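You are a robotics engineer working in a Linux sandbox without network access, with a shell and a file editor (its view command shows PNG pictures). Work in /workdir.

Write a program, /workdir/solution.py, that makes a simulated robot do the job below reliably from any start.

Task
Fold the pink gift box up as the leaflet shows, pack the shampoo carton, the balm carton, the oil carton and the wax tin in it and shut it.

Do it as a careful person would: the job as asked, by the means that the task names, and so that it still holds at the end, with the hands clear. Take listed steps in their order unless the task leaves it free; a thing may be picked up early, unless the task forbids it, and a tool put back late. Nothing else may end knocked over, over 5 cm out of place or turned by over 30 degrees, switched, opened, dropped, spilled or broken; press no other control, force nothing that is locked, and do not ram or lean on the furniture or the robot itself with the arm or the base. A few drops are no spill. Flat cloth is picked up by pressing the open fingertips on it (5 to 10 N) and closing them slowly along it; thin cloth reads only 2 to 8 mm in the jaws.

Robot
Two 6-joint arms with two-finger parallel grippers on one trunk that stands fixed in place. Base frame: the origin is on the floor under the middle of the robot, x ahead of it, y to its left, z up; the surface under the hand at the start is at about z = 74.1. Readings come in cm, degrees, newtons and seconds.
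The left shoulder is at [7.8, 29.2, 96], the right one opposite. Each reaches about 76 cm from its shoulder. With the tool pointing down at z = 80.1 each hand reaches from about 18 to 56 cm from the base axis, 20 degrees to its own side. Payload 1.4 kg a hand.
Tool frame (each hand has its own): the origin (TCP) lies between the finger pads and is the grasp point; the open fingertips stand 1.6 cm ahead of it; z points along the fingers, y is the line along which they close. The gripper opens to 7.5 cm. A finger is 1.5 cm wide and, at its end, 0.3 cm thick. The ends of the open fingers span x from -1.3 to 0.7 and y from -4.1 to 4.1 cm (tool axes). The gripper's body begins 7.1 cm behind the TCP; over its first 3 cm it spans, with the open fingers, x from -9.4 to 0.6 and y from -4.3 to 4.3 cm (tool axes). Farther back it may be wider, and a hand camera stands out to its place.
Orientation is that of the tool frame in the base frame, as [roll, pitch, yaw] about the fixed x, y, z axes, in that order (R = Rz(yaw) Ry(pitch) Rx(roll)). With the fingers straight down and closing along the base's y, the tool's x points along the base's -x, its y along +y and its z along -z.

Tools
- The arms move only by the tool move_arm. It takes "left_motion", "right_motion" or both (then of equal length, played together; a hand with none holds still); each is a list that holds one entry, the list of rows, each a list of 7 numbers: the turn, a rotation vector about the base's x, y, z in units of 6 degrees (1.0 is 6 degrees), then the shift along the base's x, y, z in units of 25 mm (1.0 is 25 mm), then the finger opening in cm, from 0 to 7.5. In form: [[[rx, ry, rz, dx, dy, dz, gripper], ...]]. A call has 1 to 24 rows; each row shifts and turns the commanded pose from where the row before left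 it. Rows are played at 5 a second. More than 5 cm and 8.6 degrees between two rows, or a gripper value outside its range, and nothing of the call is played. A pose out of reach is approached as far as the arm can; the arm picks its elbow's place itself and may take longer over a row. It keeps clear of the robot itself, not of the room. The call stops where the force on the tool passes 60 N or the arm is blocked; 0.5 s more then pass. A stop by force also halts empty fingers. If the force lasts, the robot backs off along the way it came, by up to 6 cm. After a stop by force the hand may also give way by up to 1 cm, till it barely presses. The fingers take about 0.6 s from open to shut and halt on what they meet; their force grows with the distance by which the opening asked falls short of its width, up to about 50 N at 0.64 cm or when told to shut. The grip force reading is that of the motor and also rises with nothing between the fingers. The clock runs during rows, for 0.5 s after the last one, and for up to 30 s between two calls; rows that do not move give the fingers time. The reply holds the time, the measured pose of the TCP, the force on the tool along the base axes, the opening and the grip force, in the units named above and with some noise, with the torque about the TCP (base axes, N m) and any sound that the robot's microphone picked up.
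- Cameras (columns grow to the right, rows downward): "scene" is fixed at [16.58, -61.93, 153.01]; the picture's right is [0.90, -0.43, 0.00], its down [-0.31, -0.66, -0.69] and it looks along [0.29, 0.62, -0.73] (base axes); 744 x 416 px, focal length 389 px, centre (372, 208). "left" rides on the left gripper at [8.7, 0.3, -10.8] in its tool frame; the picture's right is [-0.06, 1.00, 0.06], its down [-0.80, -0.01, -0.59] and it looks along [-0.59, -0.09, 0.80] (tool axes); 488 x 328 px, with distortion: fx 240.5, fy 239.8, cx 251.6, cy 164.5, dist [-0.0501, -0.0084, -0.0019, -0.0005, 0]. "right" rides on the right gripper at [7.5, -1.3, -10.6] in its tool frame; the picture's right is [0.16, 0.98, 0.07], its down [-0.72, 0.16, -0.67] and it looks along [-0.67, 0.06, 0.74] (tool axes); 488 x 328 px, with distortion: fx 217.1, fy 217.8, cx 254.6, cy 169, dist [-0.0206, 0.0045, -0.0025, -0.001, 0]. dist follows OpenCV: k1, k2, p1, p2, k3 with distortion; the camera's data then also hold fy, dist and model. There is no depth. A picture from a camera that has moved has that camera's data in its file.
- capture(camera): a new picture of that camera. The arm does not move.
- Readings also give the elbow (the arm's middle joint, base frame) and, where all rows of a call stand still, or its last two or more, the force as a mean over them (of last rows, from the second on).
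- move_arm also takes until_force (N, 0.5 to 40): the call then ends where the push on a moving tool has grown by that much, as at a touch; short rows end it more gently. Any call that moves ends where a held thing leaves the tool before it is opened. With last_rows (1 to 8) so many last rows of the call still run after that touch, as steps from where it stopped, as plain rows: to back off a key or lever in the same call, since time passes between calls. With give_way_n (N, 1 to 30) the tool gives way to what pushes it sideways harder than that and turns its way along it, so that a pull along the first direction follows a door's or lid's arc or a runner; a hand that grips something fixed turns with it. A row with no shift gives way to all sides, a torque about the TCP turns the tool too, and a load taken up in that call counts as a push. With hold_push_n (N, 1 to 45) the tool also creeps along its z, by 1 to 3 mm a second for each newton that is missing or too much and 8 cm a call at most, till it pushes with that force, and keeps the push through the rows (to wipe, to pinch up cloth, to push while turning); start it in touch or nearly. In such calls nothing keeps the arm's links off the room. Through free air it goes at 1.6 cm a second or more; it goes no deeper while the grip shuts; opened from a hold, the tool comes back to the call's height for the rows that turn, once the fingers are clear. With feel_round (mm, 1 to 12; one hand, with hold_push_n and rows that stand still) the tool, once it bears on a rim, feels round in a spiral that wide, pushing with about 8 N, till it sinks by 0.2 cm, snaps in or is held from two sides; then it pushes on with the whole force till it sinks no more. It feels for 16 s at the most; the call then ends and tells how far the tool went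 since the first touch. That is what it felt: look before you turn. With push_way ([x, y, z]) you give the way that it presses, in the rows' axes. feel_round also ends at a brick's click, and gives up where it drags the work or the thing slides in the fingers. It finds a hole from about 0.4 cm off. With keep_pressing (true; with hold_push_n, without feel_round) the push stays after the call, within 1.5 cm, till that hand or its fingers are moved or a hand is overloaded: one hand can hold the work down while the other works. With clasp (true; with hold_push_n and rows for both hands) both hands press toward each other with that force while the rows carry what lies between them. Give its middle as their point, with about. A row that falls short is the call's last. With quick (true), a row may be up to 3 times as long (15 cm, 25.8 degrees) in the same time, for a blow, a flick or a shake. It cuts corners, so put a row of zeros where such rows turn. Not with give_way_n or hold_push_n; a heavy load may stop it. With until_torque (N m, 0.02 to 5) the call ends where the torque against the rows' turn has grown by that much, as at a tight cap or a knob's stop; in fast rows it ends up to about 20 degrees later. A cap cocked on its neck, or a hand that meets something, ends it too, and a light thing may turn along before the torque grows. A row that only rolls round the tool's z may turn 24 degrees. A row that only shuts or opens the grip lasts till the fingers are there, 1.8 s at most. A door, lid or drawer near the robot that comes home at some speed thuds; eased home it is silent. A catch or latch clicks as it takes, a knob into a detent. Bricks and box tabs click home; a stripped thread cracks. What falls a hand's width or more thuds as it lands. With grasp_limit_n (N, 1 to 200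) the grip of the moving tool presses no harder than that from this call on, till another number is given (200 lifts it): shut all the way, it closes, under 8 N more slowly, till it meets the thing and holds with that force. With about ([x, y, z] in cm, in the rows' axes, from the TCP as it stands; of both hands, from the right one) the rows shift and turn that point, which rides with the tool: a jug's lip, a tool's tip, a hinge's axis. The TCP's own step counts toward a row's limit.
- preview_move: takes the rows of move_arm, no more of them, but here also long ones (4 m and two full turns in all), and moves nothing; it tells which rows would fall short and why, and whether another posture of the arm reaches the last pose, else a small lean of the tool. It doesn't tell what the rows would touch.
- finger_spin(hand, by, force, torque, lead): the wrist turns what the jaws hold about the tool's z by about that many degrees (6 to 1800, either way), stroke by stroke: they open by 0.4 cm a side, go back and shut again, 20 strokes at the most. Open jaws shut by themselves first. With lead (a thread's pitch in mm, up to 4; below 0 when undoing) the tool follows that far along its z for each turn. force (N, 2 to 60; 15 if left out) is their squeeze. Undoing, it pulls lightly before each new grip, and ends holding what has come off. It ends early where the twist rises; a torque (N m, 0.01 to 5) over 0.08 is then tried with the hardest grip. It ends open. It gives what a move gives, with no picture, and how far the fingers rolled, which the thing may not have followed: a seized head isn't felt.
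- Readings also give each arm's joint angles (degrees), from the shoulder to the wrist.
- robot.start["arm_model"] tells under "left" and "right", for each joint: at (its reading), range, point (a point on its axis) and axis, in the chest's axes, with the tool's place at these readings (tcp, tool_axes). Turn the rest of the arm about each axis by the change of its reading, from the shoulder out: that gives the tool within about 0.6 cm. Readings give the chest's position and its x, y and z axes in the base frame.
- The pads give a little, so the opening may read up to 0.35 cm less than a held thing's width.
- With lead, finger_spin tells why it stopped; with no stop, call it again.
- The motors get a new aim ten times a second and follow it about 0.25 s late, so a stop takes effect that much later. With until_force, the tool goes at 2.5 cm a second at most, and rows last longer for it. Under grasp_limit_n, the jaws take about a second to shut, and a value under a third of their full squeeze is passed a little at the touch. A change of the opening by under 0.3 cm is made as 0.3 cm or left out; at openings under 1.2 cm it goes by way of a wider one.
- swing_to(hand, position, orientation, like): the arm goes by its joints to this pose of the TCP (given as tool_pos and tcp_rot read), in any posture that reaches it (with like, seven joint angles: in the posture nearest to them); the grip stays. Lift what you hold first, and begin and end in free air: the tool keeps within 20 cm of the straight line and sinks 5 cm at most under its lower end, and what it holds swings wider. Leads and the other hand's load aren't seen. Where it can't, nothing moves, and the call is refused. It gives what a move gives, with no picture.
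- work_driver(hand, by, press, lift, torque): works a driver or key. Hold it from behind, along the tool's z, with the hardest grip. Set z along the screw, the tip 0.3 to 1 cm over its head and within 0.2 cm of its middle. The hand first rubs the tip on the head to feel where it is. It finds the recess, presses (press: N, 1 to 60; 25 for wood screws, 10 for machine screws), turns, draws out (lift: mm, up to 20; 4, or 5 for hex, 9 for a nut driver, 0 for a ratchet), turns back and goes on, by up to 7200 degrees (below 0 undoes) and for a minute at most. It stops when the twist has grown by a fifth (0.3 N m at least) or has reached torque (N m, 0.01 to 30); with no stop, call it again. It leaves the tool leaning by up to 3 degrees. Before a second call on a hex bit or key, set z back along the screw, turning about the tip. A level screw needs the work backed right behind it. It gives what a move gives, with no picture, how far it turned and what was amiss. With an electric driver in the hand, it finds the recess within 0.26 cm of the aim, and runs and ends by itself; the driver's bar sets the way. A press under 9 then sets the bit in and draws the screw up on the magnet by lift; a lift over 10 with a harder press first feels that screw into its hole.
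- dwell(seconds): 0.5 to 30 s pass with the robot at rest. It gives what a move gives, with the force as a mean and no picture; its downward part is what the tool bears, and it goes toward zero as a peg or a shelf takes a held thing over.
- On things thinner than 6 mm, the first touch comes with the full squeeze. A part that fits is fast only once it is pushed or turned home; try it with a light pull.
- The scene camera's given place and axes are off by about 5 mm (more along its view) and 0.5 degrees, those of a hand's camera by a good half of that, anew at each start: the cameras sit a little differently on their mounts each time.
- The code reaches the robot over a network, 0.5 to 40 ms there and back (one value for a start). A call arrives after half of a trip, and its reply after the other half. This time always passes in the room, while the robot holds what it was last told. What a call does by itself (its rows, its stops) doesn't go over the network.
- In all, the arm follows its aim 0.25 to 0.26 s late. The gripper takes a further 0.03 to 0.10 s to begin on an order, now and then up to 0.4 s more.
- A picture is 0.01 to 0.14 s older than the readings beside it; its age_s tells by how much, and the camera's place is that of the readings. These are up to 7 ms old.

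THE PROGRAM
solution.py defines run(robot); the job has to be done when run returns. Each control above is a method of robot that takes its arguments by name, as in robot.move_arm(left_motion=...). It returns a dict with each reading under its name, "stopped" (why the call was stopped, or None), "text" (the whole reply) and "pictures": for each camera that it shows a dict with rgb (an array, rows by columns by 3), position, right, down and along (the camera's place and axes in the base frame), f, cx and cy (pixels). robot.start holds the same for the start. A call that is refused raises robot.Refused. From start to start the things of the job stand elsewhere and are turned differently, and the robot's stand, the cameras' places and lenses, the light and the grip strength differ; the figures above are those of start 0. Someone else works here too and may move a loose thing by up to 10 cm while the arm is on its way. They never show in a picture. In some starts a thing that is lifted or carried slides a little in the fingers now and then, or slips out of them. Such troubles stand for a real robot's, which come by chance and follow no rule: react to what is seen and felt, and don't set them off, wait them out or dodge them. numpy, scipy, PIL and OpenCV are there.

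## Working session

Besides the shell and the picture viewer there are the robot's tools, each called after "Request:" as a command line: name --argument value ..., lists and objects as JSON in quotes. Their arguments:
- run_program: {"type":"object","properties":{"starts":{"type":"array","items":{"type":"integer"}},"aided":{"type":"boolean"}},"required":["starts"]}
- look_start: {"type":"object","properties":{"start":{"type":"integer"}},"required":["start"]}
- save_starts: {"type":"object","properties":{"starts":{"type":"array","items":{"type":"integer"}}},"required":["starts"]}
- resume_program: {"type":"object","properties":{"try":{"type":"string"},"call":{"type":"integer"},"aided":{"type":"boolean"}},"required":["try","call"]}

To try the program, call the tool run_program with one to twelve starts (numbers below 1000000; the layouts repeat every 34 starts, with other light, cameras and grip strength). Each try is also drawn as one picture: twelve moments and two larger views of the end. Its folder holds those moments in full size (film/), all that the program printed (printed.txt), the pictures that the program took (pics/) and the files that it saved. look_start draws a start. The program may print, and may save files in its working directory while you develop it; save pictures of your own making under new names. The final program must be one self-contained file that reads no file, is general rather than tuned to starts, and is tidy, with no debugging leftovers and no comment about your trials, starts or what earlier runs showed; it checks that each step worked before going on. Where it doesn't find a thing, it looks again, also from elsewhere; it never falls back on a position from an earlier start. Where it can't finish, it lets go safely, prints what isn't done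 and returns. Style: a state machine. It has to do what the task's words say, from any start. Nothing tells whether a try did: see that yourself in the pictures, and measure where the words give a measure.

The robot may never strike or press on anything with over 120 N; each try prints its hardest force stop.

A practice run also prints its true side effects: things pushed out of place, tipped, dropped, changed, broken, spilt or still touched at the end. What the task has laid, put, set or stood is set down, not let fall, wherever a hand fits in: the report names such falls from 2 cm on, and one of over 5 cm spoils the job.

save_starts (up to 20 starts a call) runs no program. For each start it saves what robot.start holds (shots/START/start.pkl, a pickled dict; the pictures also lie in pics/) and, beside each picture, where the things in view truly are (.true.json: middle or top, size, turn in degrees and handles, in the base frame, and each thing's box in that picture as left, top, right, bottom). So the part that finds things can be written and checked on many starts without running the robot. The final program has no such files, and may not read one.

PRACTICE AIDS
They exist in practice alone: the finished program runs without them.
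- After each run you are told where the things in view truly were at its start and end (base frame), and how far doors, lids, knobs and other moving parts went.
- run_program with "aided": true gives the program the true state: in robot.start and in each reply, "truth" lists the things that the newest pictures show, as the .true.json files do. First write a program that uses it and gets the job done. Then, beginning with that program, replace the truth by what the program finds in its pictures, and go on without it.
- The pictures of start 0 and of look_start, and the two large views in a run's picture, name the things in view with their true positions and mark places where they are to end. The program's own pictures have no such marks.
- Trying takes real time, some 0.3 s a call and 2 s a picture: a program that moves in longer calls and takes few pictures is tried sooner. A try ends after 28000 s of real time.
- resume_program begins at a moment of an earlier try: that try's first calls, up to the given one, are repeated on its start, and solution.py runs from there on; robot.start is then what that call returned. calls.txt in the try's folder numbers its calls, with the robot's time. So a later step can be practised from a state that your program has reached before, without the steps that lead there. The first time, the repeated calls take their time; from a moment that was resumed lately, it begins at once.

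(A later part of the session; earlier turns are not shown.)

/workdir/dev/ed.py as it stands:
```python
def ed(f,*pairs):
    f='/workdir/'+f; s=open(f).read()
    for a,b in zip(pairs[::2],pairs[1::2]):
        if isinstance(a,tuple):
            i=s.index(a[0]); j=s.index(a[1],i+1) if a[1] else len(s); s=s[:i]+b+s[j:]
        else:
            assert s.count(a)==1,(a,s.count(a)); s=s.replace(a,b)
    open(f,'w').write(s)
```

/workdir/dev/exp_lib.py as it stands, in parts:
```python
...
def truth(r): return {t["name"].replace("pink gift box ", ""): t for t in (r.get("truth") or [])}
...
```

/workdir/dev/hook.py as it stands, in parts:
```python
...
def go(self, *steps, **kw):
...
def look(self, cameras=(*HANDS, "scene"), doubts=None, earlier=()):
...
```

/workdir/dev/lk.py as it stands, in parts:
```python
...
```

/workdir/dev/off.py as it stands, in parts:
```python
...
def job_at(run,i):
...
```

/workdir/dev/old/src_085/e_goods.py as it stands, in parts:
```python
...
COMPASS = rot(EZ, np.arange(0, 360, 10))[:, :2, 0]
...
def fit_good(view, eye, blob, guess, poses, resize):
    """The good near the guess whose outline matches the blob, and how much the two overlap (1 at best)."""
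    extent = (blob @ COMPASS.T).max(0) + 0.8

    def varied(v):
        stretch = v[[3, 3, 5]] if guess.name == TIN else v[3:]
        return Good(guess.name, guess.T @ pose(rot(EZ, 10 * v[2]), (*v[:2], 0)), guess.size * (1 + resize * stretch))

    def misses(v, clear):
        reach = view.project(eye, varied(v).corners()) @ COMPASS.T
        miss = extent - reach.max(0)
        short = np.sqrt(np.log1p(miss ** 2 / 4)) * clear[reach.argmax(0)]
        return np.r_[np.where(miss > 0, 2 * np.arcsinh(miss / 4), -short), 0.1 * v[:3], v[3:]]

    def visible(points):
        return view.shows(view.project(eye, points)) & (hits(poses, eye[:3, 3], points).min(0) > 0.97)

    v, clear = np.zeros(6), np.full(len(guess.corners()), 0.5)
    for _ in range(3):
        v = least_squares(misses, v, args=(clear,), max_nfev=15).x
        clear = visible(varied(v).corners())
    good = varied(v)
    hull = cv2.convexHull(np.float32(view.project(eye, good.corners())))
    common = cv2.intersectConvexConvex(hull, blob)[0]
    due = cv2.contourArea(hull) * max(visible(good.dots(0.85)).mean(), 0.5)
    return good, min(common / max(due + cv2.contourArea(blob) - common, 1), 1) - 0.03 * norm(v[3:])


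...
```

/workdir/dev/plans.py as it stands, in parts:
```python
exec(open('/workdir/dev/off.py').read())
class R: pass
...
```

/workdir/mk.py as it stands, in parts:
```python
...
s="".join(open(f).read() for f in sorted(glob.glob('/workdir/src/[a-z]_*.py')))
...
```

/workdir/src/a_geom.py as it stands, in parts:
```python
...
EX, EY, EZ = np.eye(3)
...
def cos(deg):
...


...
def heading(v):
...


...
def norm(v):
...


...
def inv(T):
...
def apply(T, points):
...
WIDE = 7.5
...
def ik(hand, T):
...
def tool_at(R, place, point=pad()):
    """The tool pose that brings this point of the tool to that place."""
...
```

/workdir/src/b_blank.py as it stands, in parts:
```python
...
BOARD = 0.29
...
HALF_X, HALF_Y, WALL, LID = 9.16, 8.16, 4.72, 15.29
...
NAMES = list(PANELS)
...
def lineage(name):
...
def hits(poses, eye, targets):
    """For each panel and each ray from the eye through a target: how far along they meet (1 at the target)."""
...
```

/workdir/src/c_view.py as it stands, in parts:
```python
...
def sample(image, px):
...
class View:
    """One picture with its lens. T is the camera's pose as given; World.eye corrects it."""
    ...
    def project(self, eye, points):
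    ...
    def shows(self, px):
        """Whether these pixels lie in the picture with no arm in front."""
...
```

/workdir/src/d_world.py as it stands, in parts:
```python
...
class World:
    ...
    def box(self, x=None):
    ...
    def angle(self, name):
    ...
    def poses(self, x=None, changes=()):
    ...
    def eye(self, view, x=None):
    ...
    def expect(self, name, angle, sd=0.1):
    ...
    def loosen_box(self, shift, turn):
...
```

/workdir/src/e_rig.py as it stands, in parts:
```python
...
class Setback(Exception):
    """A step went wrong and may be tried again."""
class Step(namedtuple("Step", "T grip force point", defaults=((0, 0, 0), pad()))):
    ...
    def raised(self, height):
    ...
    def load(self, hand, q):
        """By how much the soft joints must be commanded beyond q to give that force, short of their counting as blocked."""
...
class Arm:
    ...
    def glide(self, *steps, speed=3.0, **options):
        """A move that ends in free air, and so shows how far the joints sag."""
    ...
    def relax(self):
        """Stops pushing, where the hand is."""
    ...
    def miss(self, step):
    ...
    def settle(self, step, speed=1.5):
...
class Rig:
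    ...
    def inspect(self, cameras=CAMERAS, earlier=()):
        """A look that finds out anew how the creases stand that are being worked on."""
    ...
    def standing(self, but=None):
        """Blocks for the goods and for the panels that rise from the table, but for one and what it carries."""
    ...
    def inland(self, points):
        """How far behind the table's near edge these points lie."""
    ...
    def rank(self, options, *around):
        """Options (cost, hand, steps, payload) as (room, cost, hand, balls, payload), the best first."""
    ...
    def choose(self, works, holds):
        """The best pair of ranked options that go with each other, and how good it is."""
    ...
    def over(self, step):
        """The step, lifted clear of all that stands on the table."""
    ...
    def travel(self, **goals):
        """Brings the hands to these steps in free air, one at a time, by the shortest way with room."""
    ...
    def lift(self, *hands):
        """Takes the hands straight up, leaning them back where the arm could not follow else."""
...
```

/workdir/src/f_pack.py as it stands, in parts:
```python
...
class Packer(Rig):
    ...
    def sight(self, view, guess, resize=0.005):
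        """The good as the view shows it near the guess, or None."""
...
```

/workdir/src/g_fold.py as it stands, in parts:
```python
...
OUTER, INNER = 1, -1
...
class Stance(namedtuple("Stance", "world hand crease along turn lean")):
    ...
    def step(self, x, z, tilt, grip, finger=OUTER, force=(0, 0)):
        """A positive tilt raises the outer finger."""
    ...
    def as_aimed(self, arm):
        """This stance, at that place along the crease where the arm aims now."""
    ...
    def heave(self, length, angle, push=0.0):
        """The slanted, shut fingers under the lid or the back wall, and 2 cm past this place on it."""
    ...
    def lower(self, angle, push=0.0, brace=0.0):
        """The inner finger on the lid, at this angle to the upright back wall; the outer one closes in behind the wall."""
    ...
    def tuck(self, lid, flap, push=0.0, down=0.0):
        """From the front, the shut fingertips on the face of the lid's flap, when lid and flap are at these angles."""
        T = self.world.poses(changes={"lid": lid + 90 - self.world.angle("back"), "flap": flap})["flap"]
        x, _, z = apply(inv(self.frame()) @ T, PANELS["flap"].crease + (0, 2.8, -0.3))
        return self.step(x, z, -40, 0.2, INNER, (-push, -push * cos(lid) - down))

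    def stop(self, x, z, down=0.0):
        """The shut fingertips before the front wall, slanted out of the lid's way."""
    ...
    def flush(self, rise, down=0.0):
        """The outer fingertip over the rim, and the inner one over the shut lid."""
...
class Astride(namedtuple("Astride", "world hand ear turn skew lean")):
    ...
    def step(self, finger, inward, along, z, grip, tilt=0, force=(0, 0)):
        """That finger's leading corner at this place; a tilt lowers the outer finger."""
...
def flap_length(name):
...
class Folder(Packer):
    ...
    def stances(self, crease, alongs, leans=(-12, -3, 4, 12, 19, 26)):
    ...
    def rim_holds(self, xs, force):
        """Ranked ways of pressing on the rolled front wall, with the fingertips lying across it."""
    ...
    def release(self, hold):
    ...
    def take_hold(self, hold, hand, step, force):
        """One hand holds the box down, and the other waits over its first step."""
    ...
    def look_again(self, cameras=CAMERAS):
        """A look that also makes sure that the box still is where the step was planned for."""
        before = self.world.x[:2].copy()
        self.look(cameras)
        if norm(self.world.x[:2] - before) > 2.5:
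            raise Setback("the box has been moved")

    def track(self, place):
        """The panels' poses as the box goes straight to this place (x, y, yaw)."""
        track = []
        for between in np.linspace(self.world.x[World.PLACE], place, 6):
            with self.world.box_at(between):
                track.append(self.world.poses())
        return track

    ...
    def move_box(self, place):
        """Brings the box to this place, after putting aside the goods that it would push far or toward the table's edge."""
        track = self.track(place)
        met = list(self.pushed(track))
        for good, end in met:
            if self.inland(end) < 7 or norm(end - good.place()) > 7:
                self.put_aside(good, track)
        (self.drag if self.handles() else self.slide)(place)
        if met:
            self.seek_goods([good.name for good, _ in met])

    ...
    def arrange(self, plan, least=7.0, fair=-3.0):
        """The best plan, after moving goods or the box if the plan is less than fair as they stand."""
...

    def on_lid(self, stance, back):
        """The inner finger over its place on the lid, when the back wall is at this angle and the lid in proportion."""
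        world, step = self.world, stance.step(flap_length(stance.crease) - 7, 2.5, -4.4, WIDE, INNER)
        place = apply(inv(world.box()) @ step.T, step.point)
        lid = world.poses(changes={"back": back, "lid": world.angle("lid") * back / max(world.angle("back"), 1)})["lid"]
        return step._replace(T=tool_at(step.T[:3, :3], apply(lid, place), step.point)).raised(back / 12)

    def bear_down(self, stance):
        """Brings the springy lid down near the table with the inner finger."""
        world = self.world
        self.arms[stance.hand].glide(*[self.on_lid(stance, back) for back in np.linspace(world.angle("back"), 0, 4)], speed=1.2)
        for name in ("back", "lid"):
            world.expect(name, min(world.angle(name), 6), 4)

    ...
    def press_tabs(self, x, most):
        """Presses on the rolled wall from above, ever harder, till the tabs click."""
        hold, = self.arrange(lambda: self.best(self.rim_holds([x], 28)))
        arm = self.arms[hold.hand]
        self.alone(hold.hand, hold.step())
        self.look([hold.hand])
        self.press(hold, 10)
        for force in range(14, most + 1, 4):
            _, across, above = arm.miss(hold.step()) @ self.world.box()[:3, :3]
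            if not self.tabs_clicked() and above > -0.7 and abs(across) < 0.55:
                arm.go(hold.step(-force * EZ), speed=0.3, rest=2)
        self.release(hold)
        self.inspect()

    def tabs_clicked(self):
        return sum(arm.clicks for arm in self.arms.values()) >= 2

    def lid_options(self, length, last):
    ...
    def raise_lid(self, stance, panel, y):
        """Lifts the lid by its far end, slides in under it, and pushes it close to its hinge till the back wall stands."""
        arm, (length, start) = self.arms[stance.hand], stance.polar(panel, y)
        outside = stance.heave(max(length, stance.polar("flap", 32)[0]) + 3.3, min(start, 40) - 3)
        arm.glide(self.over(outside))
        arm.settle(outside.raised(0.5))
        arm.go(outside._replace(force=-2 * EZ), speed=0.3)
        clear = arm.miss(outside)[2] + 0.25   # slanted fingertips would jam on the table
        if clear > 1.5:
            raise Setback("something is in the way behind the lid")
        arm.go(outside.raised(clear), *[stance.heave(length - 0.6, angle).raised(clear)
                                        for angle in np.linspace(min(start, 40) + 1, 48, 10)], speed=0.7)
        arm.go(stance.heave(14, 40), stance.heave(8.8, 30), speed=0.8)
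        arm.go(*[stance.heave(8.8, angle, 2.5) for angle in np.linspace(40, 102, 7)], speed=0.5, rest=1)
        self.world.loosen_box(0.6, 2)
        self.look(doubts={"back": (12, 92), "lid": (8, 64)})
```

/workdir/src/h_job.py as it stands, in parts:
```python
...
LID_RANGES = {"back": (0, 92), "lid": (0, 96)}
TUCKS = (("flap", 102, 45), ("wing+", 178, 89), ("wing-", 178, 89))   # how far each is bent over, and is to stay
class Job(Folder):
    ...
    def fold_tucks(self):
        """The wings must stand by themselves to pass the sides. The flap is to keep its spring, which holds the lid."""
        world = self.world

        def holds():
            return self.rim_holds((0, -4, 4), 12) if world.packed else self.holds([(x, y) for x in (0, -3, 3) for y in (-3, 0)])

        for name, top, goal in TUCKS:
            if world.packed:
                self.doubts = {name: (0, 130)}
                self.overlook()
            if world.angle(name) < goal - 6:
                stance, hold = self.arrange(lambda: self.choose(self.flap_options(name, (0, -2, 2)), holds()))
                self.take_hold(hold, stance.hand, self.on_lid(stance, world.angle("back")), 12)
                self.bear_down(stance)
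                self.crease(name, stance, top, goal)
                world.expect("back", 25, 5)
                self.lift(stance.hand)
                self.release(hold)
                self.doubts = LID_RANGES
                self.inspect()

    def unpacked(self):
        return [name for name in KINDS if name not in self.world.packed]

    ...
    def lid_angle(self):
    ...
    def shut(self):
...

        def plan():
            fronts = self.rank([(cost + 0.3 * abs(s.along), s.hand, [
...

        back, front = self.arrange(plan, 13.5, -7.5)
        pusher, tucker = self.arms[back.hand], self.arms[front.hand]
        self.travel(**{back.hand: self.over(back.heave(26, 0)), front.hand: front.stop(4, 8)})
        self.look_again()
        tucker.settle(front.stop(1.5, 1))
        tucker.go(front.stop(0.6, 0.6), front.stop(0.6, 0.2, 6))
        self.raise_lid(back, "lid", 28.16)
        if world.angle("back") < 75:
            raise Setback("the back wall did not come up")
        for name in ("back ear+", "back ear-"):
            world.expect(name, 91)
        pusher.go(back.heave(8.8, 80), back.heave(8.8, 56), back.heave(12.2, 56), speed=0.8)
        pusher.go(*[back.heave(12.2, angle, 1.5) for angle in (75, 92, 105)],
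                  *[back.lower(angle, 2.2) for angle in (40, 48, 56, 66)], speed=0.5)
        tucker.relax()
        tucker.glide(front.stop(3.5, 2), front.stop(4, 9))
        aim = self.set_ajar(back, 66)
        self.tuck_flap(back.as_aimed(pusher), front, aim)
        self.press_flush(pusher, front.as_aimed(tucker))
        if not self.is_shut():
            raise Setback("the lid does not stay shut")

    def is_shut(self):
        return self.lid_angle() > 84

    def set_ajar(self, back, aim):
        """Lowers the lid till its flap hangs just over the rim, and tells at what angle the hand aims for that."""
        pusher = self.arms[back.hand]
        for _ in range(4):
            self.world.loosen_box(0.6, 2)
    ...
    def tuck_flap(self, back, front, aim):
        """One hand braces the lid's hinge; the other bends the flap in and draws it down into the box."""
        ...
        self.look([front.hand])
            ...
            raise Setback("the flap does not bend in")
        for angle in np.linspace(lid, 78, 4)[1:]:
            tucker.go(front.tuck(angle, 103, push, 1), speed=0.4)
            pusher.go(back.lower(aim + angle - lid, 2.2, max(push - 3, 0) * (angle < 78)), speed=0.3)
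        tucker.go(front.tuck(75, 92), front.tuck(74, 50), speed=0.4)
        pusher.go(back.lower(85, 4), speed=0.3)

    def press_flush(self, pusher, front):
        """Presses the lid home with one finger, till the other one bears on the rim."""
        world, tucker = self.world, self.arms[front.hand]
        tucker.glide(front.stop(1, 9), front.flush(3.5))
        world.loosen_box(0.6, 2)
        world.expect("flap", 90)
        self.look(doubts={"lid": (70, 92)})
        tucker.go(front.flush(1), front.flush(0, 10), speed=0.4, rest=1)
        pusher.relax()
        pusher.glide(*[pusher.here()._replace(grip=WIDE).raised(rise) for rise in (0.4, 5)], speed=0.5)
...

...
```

```bash
cd /workdir && cat src/d_world.py src/b_blank.py; sed -n 1,80p src/c_view.py
```

```text
# ---------------------------------------------------------------- what is known

class World:
    """A Kalman filter over the box's pose, its crease angles, and the errors of the arms and cameras."""

    BOX = np.arange(4)                                  # x, y, table height, yaw
    PLACE = np.array([0, 1, 3])
    CREASE = {name: 3 + i for i, name in enumerate(NAMES) if i}
    OFFSET = {"left": np.arange(18, 24), "right": np.arange(24, 30)}
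    PLAY = {"left": np.arange(30, 36), "right": np.arange(36, 42)}
    MOUNT = {"left": np.arange(42, 48), "right": np.arange(48, 54), "scene": np.arange(54, 60)}
    BASE = {"left": np.arange(60, 66), "right": np.arange(66, 72)}
    PLAY_SD = np.array([0.2, 0.2, 0.22, 0.3, 0.3, 0.25])

    def __init__(self, mounts):
        self.mounts = mounts
        self.x, sd, ties = np.zeros(72), np.full(72, 0.1), np.eye(72)
        self.x[2] = 74.0
        sd[self.BOX] = 2, 2, 0.9, 4
        sd[self.MOUNT["scene"]] = 0.5, 0.5, 0.9, 0.5, 0.5, 0.5
        for hand in HANDS:
            offset, base = self.OFFSET[hand], self.BASE[hand]
            sd[offset], sd[base] = (0.45, 0.4, 0.5, 3.2, 1.4, 2.8), (0.3, 0.35, 0.35, 0.25, 0.3, 0.1)
            sd[self.PLAY[hand]] = self.PLAY_SD
            sd[self.MOUNT[hand]] = 0.25, 0.25, 0.4, 0.3, 0.3, 0.3
            self.x[offset[1]], self.x[base[4]] = 0.85, -0.85   # the shoulder's axis leans back
            ties[base[0], offset[3]] = 0.39                    # the fingertips read about right whatever the wrist's error
        self.P = ties @ np.diag(sd ** 2) @ ties.T
        self.table, self.depth = pose(p=(20, 0, 0)), 40.0   # the table's near edge, and how far it is free behind that
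        self.goods, self.packed = {}, {}                    # loose goods in the base frame, packed ones in the box's
        self.match = 0.0                                    # the share of the box's outline that the last look bore out

    def box(self, x=None):
        x = self.x if x is None else x
        return pose(rot(EZ, x[3]), x[:3])

    @contextmanager
    def box_at(self, place):
        """Imagines the box at another place (x, y, yaw)."""
        here = self.x[self.PLACE]
        self.x[self.PLACE] = place
        try:
            yield
        finally:
            self.x[self.PLACE] = here

    @contextmanager
    def without(self, names):
        """Imagines these loose goods gone."""
        goods, self.goods = self.goods, {name: good for name, good in self.goods.items() if name not in names}
        try:
            yield
        finally:
            self.goods = goods

    def angle(self, name):
        return self.x[self.CREASE[name]]

    def poses(self, x=None, changes=()):
        x = self.x if x is None else x
        return folded(self.box(x), {**{name: x[i] for name, i in self.CREASE.items()}, **dict(changes)})

    def joint_error(self, hand, q, x=None):
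        """By how much the unloaded joints truly differ from their readings."""
        x = self.x if x is None else x
        error = x[self.OFFSET[hand]] + x[self.PLAY[hand]]
        error[3:5] -= 0.9 * sin(q[1] + q[2] + q[3] - 180), 0.55 * sin(q[4] - 90)
        return error

    def base(self, hand, x=None):
        """The small move that takes an arm from its nominal mount to its true one."""
        x = self.x if x is None else x
        T = nudge(x[self.BASE[hand]])
        T[:3, 3] += SHOULDER[hand] - T[:3, :3] @ SHOULDER[hand]
        return T

    def eye(self, view, x=None):
        x = self.x if x is None else x
        T = view.T
        if view.camera in HANDS:
            q = view.read + view.bend + self.joint_error(view.camera, view.read, x)
            T = self.base(view.camera, x) @ fk(view.camera, q) @ self.mounts[view.camera]
        return T @ nudge(x[self.MOUNT[view.camera]])

    def expect(self, name, angle, sd=0.1):
        i = self.CREASE[name]
        self.x[i], self.P[i, :], self.P[:, i] = angle, 0, 0
        self.P[i, i] = sd ** 2

    def loosen_box(self, shift, turn):
        self.P[self.PLACE, self.PLACE] += shift ** 2, shift ** 2, turn ** 2

    def arm_moved(self, hand, degrees, load):
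        i, keep = self.PLAY[hand], 0.95 * np.exp(-degrees / 40)
        self.x[i] *= keep
        self.P[i, :] *= keep
        self.P[:, i] *= keep
        self.P[i, i] += (1 - keep ** 2) * (self.PLAY_SD + 0.06 * abs(load)) ** 2
        self.loosen_arm(hand, 0.07 * np.sqrt(1 - keep))

    def loosen_arm(self, hand, cm):
        i = self.BASE[hand][:3]
        self.P[i, i] += cm ** 2

    def measure(self, J, miss, sd):
        gain = self.P @ J.T @ np.linalg.inv(J @ self.P @ J.T + np.eye(len(J)) * sd ** 2)
        self.x = self.x + gain @ miss
        self.P = self.P - gain @ J @ self.P

    def find_box(self, views, yaws):
        """Puts the box where its shape best covers the pink in the views; tells how well it does (1 at best)."""
        maps, best = [], (-np.inf,)
        for view in views:
            px, seen = view.table_pixels(self.eye(view), self.x[2])
            maps.append(np.float32(seen * (2.0 * sample(view.tinted(PINK), px) - 1)))
        share = 1 / np.maximum(np.sum(np.abs(maps), 0), 1)
        for yaw in yaws:
            poses, score = self.poses(np.r_[self.x[:3], yaw, self.x[4:]]), 0
            for view, evidence in zip(views, maps):
                eye, shape = self.eye(view)[:3, 3] - self.x[:3], np.zeros((145, 145), np.float32)
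                for name, T in poses.items():
                    rays = apply(T, np.insert(PANELS[name].outline, 2, MID, 1)) - self.x[:3] - eye
                    shadow = eye[:2] - rays[:, :2] * eye[2] / np.minimum(rays[:, 2:], -1)
                    cv2.fillPoly(shape, [np.rint(shadow / CELL + 72).astype(np.int32)], 1)
                rim = cv2.dilate(shape, np.ones((9, 9))) - shape
                score = score + cv2.filter2D(evidence * share, -1, 0.5 * (shape / shape.sum() - rim / rim.sum()),
                                             borderType=cv2.BORDER_CONSTANT)
            best = max(best, (score.max(), *GRID.reshape(-1, 3)[score.argmax(), :2], yaw))
        self.x[self.PLACE] = best[1:]
        self.loosen_box(1.5, 4)
        return best[0]

    def find_table(self, views):
        """Finds the table's near edge as the longest straight line before the blank."""
        evidence = np.zeros(GRID.shape[:2], np.float32)
        for view in views:
            px, seen = view.table_pixels(self.eye(view), self.x[2])
            seen = cv2.erode(np.uint8(seen & (sample(view.pink, px) < 25) & ~TRUNK), np.ones((3, 5)))
            shade = cv2.blur(np.log(sample(view.rgb, px) + 10), (1, 3))
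            change = norm(np.roll(shade, 1, 1) - np.roll(shade, -1, 1))
            grey = np.roll(np.ptp(shade, axis=2), -3, 1) < 0.2
            evidence += np.clip(change / 0.15 - 0.3, 0, 1) * seen * grey
        blank, y, best = apply(self.box(), EDGE_PLACE), GRID[:, :1, 1], (-np.inf,)
        for turn in np.arange(-15, 15.1, 0.5):
            depths = blank @ rot(EZ, turn)[:, 0]
            edges = depths.min() - np.arange(-10, 17, CELL)
            x = (edges - y * sin(turn)) / cos(turn)
            lengths = sample(evidence, (np.stack(np.broadcast_arrays(x, y), -1) - GRID[0, 0, :2]) / CELL).sum(0)
            best = max(best, (lengths.max(), turn, edges[lengths.argmax()], depths.max()))
        _, turn, edge, farthest = best
        middle = apply(self.box(), (0, 7, 0)) @ rot(EZ, turn)[:, 1]
        self.table, self.depth = pose(rot(EZ, turn)) @ pose(p=(edge, middle, 0)), farthest + 4 - edge

    def sight_fingers(self, view, grip):
        """Corrects a hand camera's mount by where its picture shows the two fingertips."""
        i, J, miss = self.MOUNT[view.camera], [], []
        for finger in (1, -1):
            def corners(six):
                return view.project(self.mounts[view.camera] @ nudge(six), blade_corners(finger, grip))
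            px = corners(self.x[i])
            origin = np.rint(px[0]).astype(int) - (14, 8)
            shape = np.full((28 * 8, 29 * 8), 255, np.uint8)
            cv2.fillConvexPoly(shape, cv2.convexHull(np.rint((px - origin) * 8 + 3.5).astype(np.int32)), 0)
            shape = cv2.GaussianBlur(cv2.resize(shape, (29, 28), interpolation=cv2.INTER_AREA), (0, 0), 1)
            window = view.bright[origin[1] - 16:origin[1] + 44, origin[0] - 16:origin[0] + 45]
            match = cv2.matchTemplate(np.minimum(window, np.percentile(window, 60)), shape.astype(np.float32),
                                      cv2.TM_CCOEFF_NORMED)
            _, best, _, at = cv2.minMaxLoc(cv2.resize(match, None, fx=5, fy=5, interpolation=cv2.INTER_CUBIC))
            if best < 0.9:
                return False
            rows = np.zeros((2, len(self.x)))
            rows[:, i] = np.transpose([(corners(self.x[i] + 0.01 * u)[0] - px[0]) / 0.01 for u in np.eye(6)])
            J.append(rows)
            miss.append((np.array(at) - 2) / 5 - 16)
        self.measure(np.vstack(J), np.concatenate(miss), 0.6)
        return True

    def edge_jacobian(self, view, x, eye, poses, edges):
        """How each edge sample moves along its normal with each unknown."""
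        local = apply(inv(eye), edges.place)
        grad_local = np.stack([((view.lens(local + 0.01 * u) - edges.px) * edges.normal).sum(1) / 0.01
                               for u in np.eye(3)], 1)
        grad = grad_local @ eye[:3, :3].T

        def turned(axes, points):
            return RAD * (np.cross(edges.place, grad) @ axes.T - grad @ np.cross(axes, points).T)

        J = np.zeros((len(grad), len(x)))
        axes = np.array([EZ] + [poses[name][:3, :3] @ PANELS[name].axis for name in NAMES[1:]])
        points = np.array([apply(poses[name], PANELS[name].crease) for name in NAMES])
        J[:, 3:18] = turned(axes, points) * CARRIES[:, edges.panel].T
        J[:, :3] = grad
        J[:, self.MOUNT[view.camera]] = -np.hstack([grad_local, RAD * np.cross(local, grad_local)])
        if view.camera in HANDS:
            hand = view.camera
            axes, points = joint_axes(hand, view.read + self.joint_error(hand, view.read, x))
            J[:, self.OFFSET[hand]] = J[:, self.PLAY[hand]] = -turned(axes, apply(self.base(hand, x), points))
            J[:, self.BASE[hand]] = -np.hstack([grad, turned(np.eye(3), SHOULDER[hand])])
        return J

    def fit(self, views, start, skip=()):
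        """The estimate and its covariance that best match the edges in these views, but for the skipped panels."""
        counts = ~CARRIES[[NAMES.index(names.split("&")[0]) for names in skip]].any(0)
        x, prior = start.copy(), np.linalg.inv(self.P)
        H = prior
        for share in (1, 0.65, 0.4, 0.25, 0.14, 0.07, 0, 0):
            poses, parts = self.poses(x), []
            for view in views:
                eye = self.eye(view, x)
                edges = visible_edges(view, eye, poses)
                if len(edges.px) < 8:
                    continue
                J = self.edge_jacobian(view, x, eye, poses, edges)
                reach = np.maximum(1.5, share * np.minimum(1.5 * np.sqrt(((J @ self.P) * J).sum(1)), 24))
                miss, found = find_edges(view, edges, reach)
                parts.append((J, miss, reach, found * counts[edges.panel] * np.minimum(edges.length / 12, 0.7)))
            if not parts:
                break
            J, miss, reach, weight = map(np.concatenate, zip(*parts))
            step = np.zeros(len(x))
            for narrow in (1, 0.7, 0.5):
                w = weight / (1 + ((miss - J @ step) / (narrow * reach + 0.5)) ** 2) ** 2
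                w /= np.maximum(1, 0.3 * reach) ** 2
                H = prior + J.T @ (J * w[:, None])
                step = np.linalg.solve(H, J.T @ (w * miss) - prior @ (x - start))
            x += step
        P = np.linalg.inv(H)
        return x, (P + P.T) / 2

    def support(self, views, x, slack, creases):
        """The length of cut edges, and creases if asked, (pixels) that the views bear out, and the length they should."""
        poses, hit, due = self.poses(x), 0.0, 0.0
        for view in views:
            edges = visible_edges(view, self.eye(view, x), poses)
            if len(edges.px):
                (miss, found), length = find_edges(view, edges, slack), edges.length * (creases | ~edges.scored)
                hit, due = hit + length @ (found * np.exp(-0.5 * (miss / slack) ** 2)), due + length.sum()
        return hit, due

    def merits(self, views, x, guesses, slack):
        """How well the views bear out each guess at the creases. The edges are looked at for the likelier ones only."""
        guesses = np.array([[guess.get(name, x[i]) for name, i in self.CREASE.items()] for guess in guesses])
        xs = [np.r_[x[:4], guess, x[18:]] for guess in guesses]
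        foldings, merits = [self.poses(guess) for guess in xs], np.full(len(xs), -np.inf)
        areas = sum(likeness(view, self.eye(view, x), foldings) for view in views) - 0.25 * abs(guesses - self.x[4:18]).sum(1)
        for k in np.argsort(-areas)[:40]:
            hit, due = self.support(views, xs[k], slack, True)
            merits[k] = areas[k] + hit - 0.4 * due
        return merits

    def scan(self, views, x, doubts):
        """The best few guesses at the doubtful creases, each within its range."""
        grid = np.array(list(itertools.product(*[np.arange(low, high + 1, 2 + len(doubts)) for low, high in doubts.values()])))
        guesses = [{name: angle for names, angle in zip(doubts, row) for name in names.split("&")} for row in grid]
        merits = self.merits(views, x, guesses, 2.5)
        for _ in range(3):
            best = merits.argmax()
            merits[abs(grid - grid[best]).max(1) < 13] = -np.inf
            yield guesses[best]

    def observe(self, views, doubts):
        """Takes in the views, and tells what share of the box's outline they bear out."""
        creases = [i for i in self.CREASE.values() if self.P[i, i] > 0.02]
        self.P[creases, creases] += 4
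        best, fits = self.fit(views, self.x, doubts), []
        if doubts:
            for guess in self.scan(views, best[0], doubts):
                start = self.x.copy()
                for name, angle in guess.items():
                    self.expect(name, self.angle(name), 2 + len(guess))
                    start[self.CREASE[name]] = angle
                fits.append(self.fit(views, start))
            best = max(fits, key=lambda fit: self.merits(views, fit[0], [{}], 1.5)[0])
        self.x, self.P = best
        hit, due = self.support(views, self.x, 1.5, False)
        return hit / (due + 1)

    def update(self, views, doubts):
        """Like observe; but if the box is not where it was, doubts the arms too, and then searches for it anew."""
        x, P = self.x.copy(), self.P.copy()
        self.match = self.observe(views, doubts)
        for far, enough in ((False, 0.72), (True, 0.6 * (len(views) > 1))):
            if self.match < enough:
                first, self.x, self.P = (self.x, self.P, self.match), x.copy(), P.copy()
                if far:
                    self.find_box(views, self.x[3] + np.arange(-45, 46, 3))
                else:
                    self.loosen_box(0.6, 1.5)
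                    for hand in {view.camera for view in views} - {"scene"}:
                        self.loosen_arm(hand, 0.8)
                self.match = self.observe(views, doubts)
                if self.match <= first[2] + 0.1:
                    self.x, self.P, self.match = first


# ---------------------------------------------------------------- the blank
# Its own frame has the origin on the table under the floor's middle, and y toward the lid.

BOARD = 0.29
MID = BOARD / 2
HALF_X, HALF_Y, WALL, LID = 9.16, 8.16, 4.72, 15.29
TOP = WALL + BOARD
Panel = namedtuple("Panel", "parent crease axis outline")


def blank_panels():
    def whole(half):
        return half + [(-x, y) for x, y in half[::-1]]

    panels = {
        "floor": (None, (0, 0), EX, whole([(HALF_X, -HALF_Y), (HALF_X, HALF_Y)])),
        "front": ("floor", (0, -HALF_Y), -EX, whole([(HALF_X, -12.88), (HALF_X, -HALF_Y)])),
        "rim": ("front", (0, -12.88), -EX, whole([(8.68, -13.54), (8.68, -12.88)])),
        "inner": ("rim", (0, -13.54), -EX, whole([(3.4, -17.95), (3.4, -18.18), (6.75, -18.18), (6.75, -17.95),
                                                  (8.68, -17.95), (8.68, -13.54)])),
        "back": ("floor", (0, HALF_Y), EX, whole([(HALF_X, HALF_Y), (HALF_X, 12.87)])),
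        "lid": ("back", (0, 12.87), EX, whole([(8.7, 12.87), (8.7, 28.16)])),
        "flap": ("lid", (0, 28.16), EX, whole([(8.2, 28.16), (7.0, 32.0)])),
    }
    for s, tag in ((1, "+"), (-1, "-")):
        for name, parent, crease, axis, outline in (
            ("side", "floor", (HALF_X, 0), -s * EY, [(HALF_X, -7.82), (13.9, -7.82), (13.9, 7.82), (HALF_X, 7.82)]),
            ("front ear", "side" + tag, (11.5, -7.82), -EX,
             [(9.36, -13.66), (12.55, -13.66), (13.72, -11.7), (13.72, -7.82), (9.36, -7.82)]),
            ("back ear", "side" + tag, (11.5, 7.82), EX,
             [(9.36, 7.82), (13.72, 7.82), (13.72, 11.3), (12.55, 13.1), (9.36, 13.1)]),
            ("wing", "lid", (8.7, 21.8), -s * EY,
             [(8.7, 13.5), (9.7, 13.85), (10.9, 15.0), (11.8, 16.3), (12.5, 17.7), (12.5, 26.0), (8.7, 27.45)]),
        ):
            panels[name + tag] = (parent, (s * crease[0], crease[1]), axis, [(s * x, y) for x, y in outline][::s])
    return {name: Panel(parent, np.array([*crease, MID]), axis, np.array(outline, float))
            for name, (parent, crease, axis, outline) in panels.items()}


PANELS = blank_panels()
NAMES = list(PANELS)
SIDES = ("side+", "side-")
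SLOTS = [np.array([(x, -7.78), (x, -7.26), (x + 3.65, -7.26), (x + 3.65, -7.78)]) for x in (-6.9, 3.25)]


def lineage(name):
    return [name] + lineage(PANELS[name].parent) if name else []


CARRIES = np.array([[a in lineage(b) for b in NAMES] for a in NAMES])


def cell(xy):
    return np.clip(np.rint((xy + (16, 20)) * 20), 0, (639, 1079)).astype(np.int32)


def blank_map():
    """Raster of the flat blank: each cell holds its panel's number, or -1."""
    raster = np.full((1080, 640), -1, np.int32)
    for i, name in enumerate(NAMES):
        cv2.fillPoly(raster, [cell(PANELS[name].outline)], i)
    return cv2.fillPoly(raster, [cell(slot) for slot in SLOTS], -1)


BLANK_MAP = blank_map()


def panel_at(xy):
    ij = cell(xy)
    return BLANK_MAP[ij[..., 1], ij[..., 0]]


def edge_samples(step=0.6):
    """Points along all panel edges: panel number, place, outward direction, and whether the edge is a cut one."""
    rows = []
    for i, name in enumerate(NAMES):
        for loop in [PANELS[name].outline] + (SLOTS if name == "floor" else []):
            for a, b in zip(loop, np.roll(loop, -1, 0)):
                n, out = int(round(norm(b - a) / step)), unit(b - a)[::-1] * (1, -1)
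                for k in range(n):
                    p = a + (b - a) * (k + 0.5) / n
                    rows.append((i, *p, MID, *out, 0, panel_at(p + 0.09 * out) < 0))
    rows = np.array(rows)
    return rows[:, 0].astype(int), rows[:, 1:4], rows[:, 4:7], rows[:, 7] > 0


EDGE_PANEL, EDGE_PLACE, EDGE_OUT, EDGE_CUT = edge_samples()


def folded(box, angles):
    """Pose of each panel, from flat coordinates to the base frame."""
    poses = {}
    for name, (parent, crease, axis, _) in PANELS.items():
        R = rot(axis, angles.get(name, 0.0))
        poses[name] = poses[parent] @ pose(R, crease - R @ crease) if parent else box
    return poses


def crease_frame(name):
    """In flat coordinates: the origin is under the crease, x points out along the flat panel, z up."""
    _, crease, axis, _ = PANELS[name]
    return pose(np.column_stack([np.cross(EZ, axis), -axis, EZ]), crease * (1, 1, 0))


def panel_blocks(poses):
    return [(T, np.append(PANELS[name].outline.min(0), 0), np.append(PANELS[name].outline.max(0), BOARD))
            for name, T in poses.items()]


def hits(poses, eye, targets):
    """For each panel and each ray from the eye through a target: how far along they meet (1 at the target)."""
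    T, numbers = np.array(list(poses.values())), [[NAMES.index(name)] for name in poses]
    start = np.einsum("pji,pj->pi", T[:, :3, :3], eye - T[:, :3, 3])[:, None]
    way = (targets - eye) @ T[:, :3, :3]
    face = MID + np.multiply.outer((0, MID), np.sign(start[..., 2] - MID))
    t = (face - start[..., 2]) / np.where(abs(way[..., 2]) < 1e-6, 1e-6, way[..., 2])
    hit = (t > 0) & (panel_at(start[..., :2] + t[..., None] * way[..., :2]) == numbers)
    return np.where(hit, t, np.inf).min(0)


# ---------------------------------------------------------------- pictures

Tint = namedtuple("Tint", "hue spread palest deepest")
PINK = Tint(-12, 28, 0.15, 0.6)
CELL = 0.5
GRID = np.stack(np.meshgrid(np.arange(0, 95, CELL), np.arange(-65, 65, CELL), [0.0]), -1)[:, :, 0]
TRUNK = (GRID[..., 0] < 19) & (abs(GRID[..., 1]) < 40)   # where the robot's own foot shows


def sample(image, px):
    px = np.asarray(px, np.float32)
    return cv2.remap(image, px[..., 0], px[..., 1], cv2.INTER_LINEAR, borderMode=cv2.BORDER_REPLICATE)


class View:
    """One picture with its lens. T is the camera's pose as given; World.eye corrects it."""

    def __init__(self, camera, picture, gains=1):
        self.camera = camera
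        self.rgb = cv2.GaussianBlur(np.float32(np.asarray(picture["rgb"], float) * gains), (0, 0), 0.7)
        self.size = np.array(self.rgb.shape[1::-1])
        u, _, vt = np.linalg.svd(np.column_stack([picture["right"], picture["down"], picture["along"]]))
        self.T = pose(u @ vt, picture["position"])
        self.f = np.array([picture["f"], picture.get("fy") or picture["f"]], float)
        self.centre = np.array([picture["cx"], picture["cy"]], float) - 0.5
        self.dist = np.zeros(5) if picture.get("dist") is None else np.asarray(picture["dist"], float)
        red, green, blue = cv2.split(self.rgb)
        self.pink = red - green - np.maximum(0, green - blue)
        self.bright = self.rgb.max(2)
        self.free = np.ones(self.pink.shape, np.uint8)
        self.read = self.bend = None

    def lens(self, P):
        """Pixels of points given in the camera's axes."""
        z = np.maximum(P[..., 2], 0.5)
        x, y = P[..., 0] / z, P[..., 1] / z
        k1, k2, p1, p2, k3 = self.dist
        r = np.minimum(x * x + y * y, 2.6)
        gain = 1 + r * (k1 + r * (k2 + r * k3))
        a, b = np.clip(x, -1.6, 1.6), np.clip(y, -1.6, 1.6)
        u = x * gain + 2 * p1 * a * b + p2 * (r + 2 * a * a)
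        v = y * gain + p1 * (r + 2 * b * b) + 2 * p2 * a * b
        return np.stack([u, v], -1) * self.f + self.centre

    def project(self, eye, points):
        return self.lens(apply(inv(eye), points))

    def rays(self, eye, px):
        lens = np.array([(self.f[0], 0, self.centre[0]), (0, self.f[1], self.centre[1]), (0, 0, 1)])
        flat = cv2.undistortPoints(np.asarray(px, float).reshape(-1, 1, 2), lens, self.dist)[:, 0]
        return flat @ eye[:3, :2].T + eye[:3, 2]

    def on_plane(self, eye, px, z):
        """Where the rays through these pixels meet a level plane."""
        rays = self.rays(eye, px)
        return eye[:3, 3] + rays * (z - eye[2, 3]) / np.minimum(rays[:, 2:], -0.05)

    def tinted(self, tint):
        """Mask of the pixels that have this tint."""
        hue, saturation, value = cv2.split(cv2.cvtColor(self.rgb, cv2.COLOR_RGB2HSV))
        return np.uint8((abs(wrap(hue - tint.hue)) < tint.spread) & (saturation > tint.palest)
                        & (saturation < tint.deepest) & (saturation * value > 9))

    def table_pixels(self, eye, z):
        """For each cell of the table's grid: its pixel, and whether the picture shows it."""
        cells = GRID + z * EZ
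        px = self.project(eye, cells)
        return px, self.shows(px) & (apply(inv(eye), cells)[..., 2] > 3)

    def grey_gains(self, eye, z):
        """The gains of red, green and blue that make the table grey."""
        px, seen = self.table_pixels(eye, z)
        colours = sample(self.rgb, px)[seen & (abs(GRID[..., 0] - 46) < 17) & (abs(GRID[..., 1]) < 45)] + 1
        colours = colours[colours[:, 1] > 0.6 * np.median(colours[:, 1])]
        grey = np.median(colours[np.argsort(colours[:, 0] / colours[:, 1])[len(colours) // 10:len(colours) // 3]], 0)
        return grey.mean() / grey

    def shows(self, px):
```

```bash
cd /workdir && cp -r src dev/old/src_089pre && sed -n 80,100p src/c_view.py && cat > /tmp/e1.py <<'EOF'
exec(open('/workdir/dev/ed.py').read())
ed('src/c_view.py', '''    def table_pixels(self, eye, z):''', '''    def glare(self):
        """Mask of the pixels that are washed out, and those next to them."""
        washed = (self.bright > 1.35 * np.median(self.bright[::4, ::4])) & (self.rgb.min(2) > 0.78 * self.bright)
        return cv2.dilate(np.uint8(washed), np.ones((5, 5)))

    def table_pixels(self, eye, z):''')
ed('src/e_goods.py', '''    extent = (blob @ COMPASS.T).max(0) + 0.8
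''', '''    extent, glare = (blob @ COMPASS.T).max(0) + 0.8, view.glare()
''', '''        return view.shows(view.project(eye, points)) & (hits(poses, eye[:3, 3], points).min(0) > 0.97)
''', '''        px = view.project(eye, points)
        return view.shows(px) & (sample(glare, px[None])[0] == 0) & (hits(poses, eye[:3, 3], points).min(0) > 0.97)
''')
ed('src/g_fold.py', '''        self.look(cameras)
        if norm(self.world.x[:2] - before) > 2.5:''', '''        self.look(cameras)
        if self.world.match < 0.6:
            self.inspect(cameras)
        if norm(self.world.x[:2] - before) > 2.5:''',
'''        """The panels' poses as the box goes straight to this place (x, y, yaw)."""''', '''        """The panels' poses as the box goes straight to this place (x, y, yaw), with the lid laid flat."""''',
'''track.append(self.world.poses())''', '''track.append(self.world.poses(changes={name: 0 for name in NAMES if "back" in lineage(name)}))''',
'''        """Brings the box to this place, after putting aside the goods that it would push far or toward the table's edge."""''',
'''        """Brings the box to this place, after putting aside the goods that it would cover, or push far or toward the edge."""''',
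'''            if self.inland(end) < 7 or norm(end - good.place()) > 7:''', '''            if self.world.angle("back") > 5 or self.inland(end) < 7 or norm(end - good.place()) > 7:''',
'''changes={"lid": lid + 90 - self.world.angle("back"), "flap": flap})''', '''changes={"back": 88, "lid": lid + 2, "flap": flap})''',
('    def on_lid(self', '    def bear_down'), '''    def with_lid(self, step, back):
        """A step over the flat lid, carried along to where the back wall is at this angle and the lid in proportion."""
        world = self.world
        place = apply(inv(world.box()) @ step.T, step.point)
        lid = world.poses(changes={"back": back, "lid": world.angle("lid") * back / max(world.angle("back"), 1)})["lid"]
        return step._replace(T=tool_at(step.T[:3, :3], apply(lid, place), step.point))

    def on_lid(self, stance, back):
        """The inner finger over its place on the lid, when the back wall is at this angle."""
        return self.with_lid(stance.step(flap_length(stance.crease) - 7, 2.5, -4.4, WIDE, INNER), back).raised(back / 12)

    def lid_stroke(self, stance):
        """The shut fingertips' way from before the raised lid to where it lies on the table."""
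        return [self.with_lid(stance.step(-4.5, BOARD + 6 * share ** 2, 0, 0.2), share * self.world.angle("back"))
                for share in np.linspace(1, 0, 6)]

''')
ed('src/h_job.py', '''        self.inspect()
        self.lift(stance.hand)
        self.release(hold)
        if not stood:''', '''        self.inspect()
        self.lift(stance.hand)
        self.release(hold)
        self.inspect()
        if not stood:''',
'''        for name, top, goal in TUCKS:
            if world.packed:''', '''        if self.lid_angle() > 35:
            return
        if world.packed and world.angle("lid") > 30:
            self.lay_lid_back()
        for name, top, goal in TUCKS:
            if world.packed:''',
'''    def unpacked(self):''', '''    def lay_lid_back(self):
        """Presses a lid that has sprung open back to the table, so that it stays low enough to be shut anew."""
        def plan():
            options = [(cost, s.hand, self.lid_stroke(s), s) for cost, s in self.stances("flap", (0, -2, 2))]
            return self.choose(self.rank(options, self.standing("back")), self.rim_holds((0, -4, 4), 12))

        stance, hold = self.arrange(plan, 7, -7.5)
        arm, self.doubts = self.arms[stance.hand], LID_RANGES
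        self.take_hold(hold, stance.hand, self.lid_stroke(stance)[0], 12)
        stroke = self.lid_stroke(stance)
        arm.settle(stroke[0])
        arm.go(*stroke, stroke[-1]._replace(force=-12 * EZ), rest=2)
        arm.go(*stroke[::-1])
        self.lift(stance.hand)
        self.release(hold)
        self.inspect()

    def unpacked(self):''',
('''        pusher, tucker = self.arms[back.hand], self.arms[front.hand]
        self.travel(''', '    def is_shut'), '''        self.travel(**{back.hand: self.over(back.heave(26, 0)), front.hand: front.stop(4, 8)})
        self.look_again()
        if self.lid_angle() < 73:
            self.swing_lid(back, front)
            aim = self.set_ajar(back, 66)
            self.tuck_flap(back.as_aimed(self.arms[back.hand]), front, aim)
        self.press_flush(self.arms[back.hand], front.as_aimed(self.arms[front.hand]))
        if not self.is_shut():
            raise Setback("the lid does not stay shut")

    def swing_lid(self, back, front):
        """Stands the back wall up and brings the lid over the box, which the other hand keeps from sliding."""
        pusher, tucker = self.arms[back.hand], self.arms[front.hand]
        tucker.settle(front.stop(1.5, 1))
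        tucker.go(front.stop(0.6, 0.6), front.stop(0.6, 0.2, 6))
        self.raise_lid(back, "lid", 28.16)
        if self.world.angle("back") < 75:
            raise Setback("the back wall did not come up")
        for name in ("back ear+", "back ear-"):
            self.world.expect(name, 91)
        pusher.go(back.heave(8.8, 80), back.heave(8.8, 56), back.heave(12.2, 56), speed=0.8)
        pusher.go(*[back.heave(12.2, angle, 1.5) for angle in (75, 92, 105)],
                  *[back.lower(angle, 2.2) for angle in (40, 48, 56, 66)], speed=0.5)
        tucker.relax()
        tucker.glide(front.stop(3.5, 2), front.stop(4, 9))

''',
('''        for angle in np.linspace(lid, 78, 4)[1:]:''', '''        world.loosen_box(0.6, 2)
        world.expect("flap", 90)'''), '''        for angle in np.linspace(lid, 78, 4)[1:]:
            tucker.go(front.tuck(angle, 107, push, 1), speed=0.4)
            pusher.go(back.lower(aim + angle - lid, 2.2, max(push - 3, 0) * (angle < 78)), speed=0.3)
        if tucker.miss(front.tuck(78, 107))[2] > 0.9:   # the flap's edge stands on the rim
            tucker.go(front.tuck(72, 118, push + 1), front.tuck(78, 112, push + 1, 1), speed=0.3)
        tucker.go(front.tuck(75, 92), front.tuck(74, 50), speed=0.4)
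        pusher.go(back.lower(max(aim, 66) + 19, 4), speed=0.3)

    def press_flush(self, pusher, front):
        """Presses the lid home with one finger, till the other one bears on the rim."""
        world, tucker = self.world, self.arms[front.hand]
        tucker.glide(front.stop(1.5, 11), front.flush(5.5))
''',
'''        self.look(doubts={"lid": (70, 92)})
        tucker.go(front.flush(1),''', '''        self.look(doubts={"lid": (70, 92)})
        tucker.settle(front.flush(1.5 + LID * cos(self.lid_angle())))
        tucker.go(front.flush(1),''')
EOF
python3 /tmp/e1.py && ./mk.py x1 && cat dev/off.py && grep -n "oil" runs/085_start13*/full.txt | head -20
```

```text
    def shows(self, px):
        """Whether these pixels lie in the picture with no arm in front."""
        ij = np.clip(np.rint(px), 0, self.size - 1).astype(int)
        return ((px > 3) & (px < self.size - 4)).all(-1) & (self.free[ij[..., 1], ij[..., 0]] > 0)

    def hide_balls(self, eye, places, radii):
        ring = rot(EZ, np.arange(0, 360, 45))[:, :, 0]
        for p, r in zip(apply(inv(eye), places), radii):
            if p[2] > r:
                across = unit(np.cross(EY, p))
                self.hide(self.lens(p + r * ring[:, :2] @ [across, np.cross(unit(p), across)]))

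    def hide(self, px):
        cv2.fillConvexPoly(self.free, cv2.convexHull(np.clip(px, -3000, 3000).astype(np.int32)), 0)


def likeness(view, eye, foldings):
    """For each folding of the box: how well its panels cover the pink, each with one shade."""
    pitch = 2 if view.camera == "scene" else 5
    px = np.mgrid[:view.size[0]:pitch, :view.size[1]:pitch].reshape(2, -1).T
    rays, middle = view.rays(eye, px), apply(foldings[0]["floor"], (0, 7, 4)) - eye[:3, 3]
exec(open('/workdir/dev/lk.py').read().split("\nif __name__")[0])
def job_at(run,i):
    d=min(glob.glob(f'/workdir/runs/{run}*'),key=len)
    d=pickle.loads(pickle.load(open(d+'/looks.pkl','rb'))[i]['ck']) if isinstance(i,int) else pickle.load(open(d+f'/ck_{i}.pkl','rb'))
    rig=Job.__new__(Job); rig.__dict__.update(d["rig"]); rig.world=World(None); rig.world.__dict__.update(d["world"]); rig.arms={}
    rig.world.goods={n: Good(*g) for n,g in d["goods"].items()}; rig.world.packed={n: Good(*g) for n,g in d["packed"].items()}
    for h in HANDS:
        a=rig.arms[h]=Arm.__new__(Arm); a.__dict__.update(d["arms"][h]); a.world,a.carried=rig.world,a.carried and Good(*a.carried)
    rig.truth=d
    return rig
def short(s): return None if s is None else tuple(np.round(x,1).tolist() if isinstance(x,(float,tuple)) else x for x in s[1:])
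796:  pick oil carton Grasp(hand='right', turn=180, lean=0)
800:SETBACK the oil carton is not where it was confirm ['pack', 'f', 'pick']
822:  pick oil carton Grasp(hand='right', turn=180, lean=10)
824:SETBACK the oil carton is not where it was confirm ['pack', 'f', 'pick']
845:  pick oil carton Grasp(hand='right', turn=180, lean=10)
847:SETBACK the oil carton is not where it was confirm ['pack', 'f', 'pick']
868:  pick oil carton Grasp(hand='right', turn=180, lean=10)
871:SETBACK the oil carton is not where it was confirm ['pack', 'f', 'pick']
892:  pick oil carton Grasp(hand='right', turn=180, lean=10)
894:SETBACK the oil carton is not where it was confirm ['pack', 'f', 'pick']
915:  pick oil carton Grasp(hand='right', turn=180, lean=10)
918:SETBACK the oil carton is not where it was confirm ['pack', 'f', 'pick']
```

```bash
cd /workdir && sed -n 818,826p runs/085_start13*/full.txt | cut -c1-150; cat dev/pc.py | head -20; ls runs/085_start13*/pics | tail -30 | tr '\n' ' '
```

```text
 look#101 c899 lrs 0.84 [-0.2  0.  -0.1  0.1] 
   cpu 10
== pack
 look#102 c902 lrs 0.82 [-0.2  0.  -0.1  0.1] 
  pick oil carton Grasp(hand='right', turn=180, lean=10)
  r [ 21.8 -19.7   7.5] m [-0.  -0.2 -0. ] F [0 0 0] g4.9/0 
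SETBACK the oil carton is not where it was confirm ['pack', 'f', 'pick']
   cpu 1
== recover
import sys,glob,cv2,numpy as np
d='/workdir/runs/'+sys.argv[1]; caps=[int(l.split()[0]) for l in open(d+'/calls.txt') if 'capture' in l]
fs=sorted(glob.glob(d+'/pics/*.png'),key=lambda f:int(f.split('/')[-1].split('_')[0])); fs=fs[len(fs)-len(caps):]
sel=[fs[caps.index(int(a))] for a in sys.argv[2:]]; print(sel)
cv2.imwrite('/workdir/v/a.png',np.hstack([cv2.resize(cv2.imread(f),(488,328)) for f in sel]))
972_right.json 972_right.png 973_scene.json 973_scene.png 976_left.json 976_left.png 977_right.json 977_right.png 978_scene.json 978_scene.png 979_left.json 979_left.png 980_right.json 980_right.png 981_scene.json 981_scene.png 984_left.json 984_left.png 985_right.json 985_right.png 986_scene.json 986_scene.png 987_left.json 987_left.png 988_right.json 988_right.png 989_scene.json 989_scene.png 992_right.json 992_right.png 
```

```bash
cd /workdir && cat > /tmp/t.py <<'EOF'
exec(open('/workdir/dev/off.py').read())
import json
d=min(glob.glob('/workdir/runs/085_start13*'),key=len)
caps=[int(l.split()[0]) for l in open(d+'/calls.txt') if 'capture' in l]
fs=sorted(glob.glob(d+'/pics/*.png'),key=lambda f:int(f.split('/')[-1].split('_')[0])); fs=fs[len(fs)-len(caps):]
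job=job_at('085_start13',102); W=job.world
c=min(c for c in caps if c>902); f=fs[caps.index(c)]; print(c,f)
j=json.load(open(f[:-3]+'json')); j['rgb']=cv2.imread(f)[...,::-1]
v=View('right',j,job.gains['right']); v.read=ik('right',v.T@inv(W.mounts['right'])); v.bend=np.zeros(6)
g=W.goods['oil carton']; print(g.place(),g.size,job.truth['things']['oil carton'])
s=job.sight(v,g,0.04); print(s and (s.place(),heading(s.T[:,0]),s.size))
EOF
python3 /tmp/t.py
```

```text
904 /workdir/runs/085_start13/pics/935_right.png
[ 57.73 -30.63  74.01] [7.52 2.52 2.14] {'name': 'oil carton', 'centre': [58.0, -31.0, 75.1], 'size': [7.6, 2.5, 2.1], 'yaw': -40.0, 'tilt': 0, 'foot_top_z': [74.1, 76.2]}
(array([ 57.98, -30.53,  74.01]), np.float64(140.44799310951444), array([7.24, 2.48, 2.12]))
```

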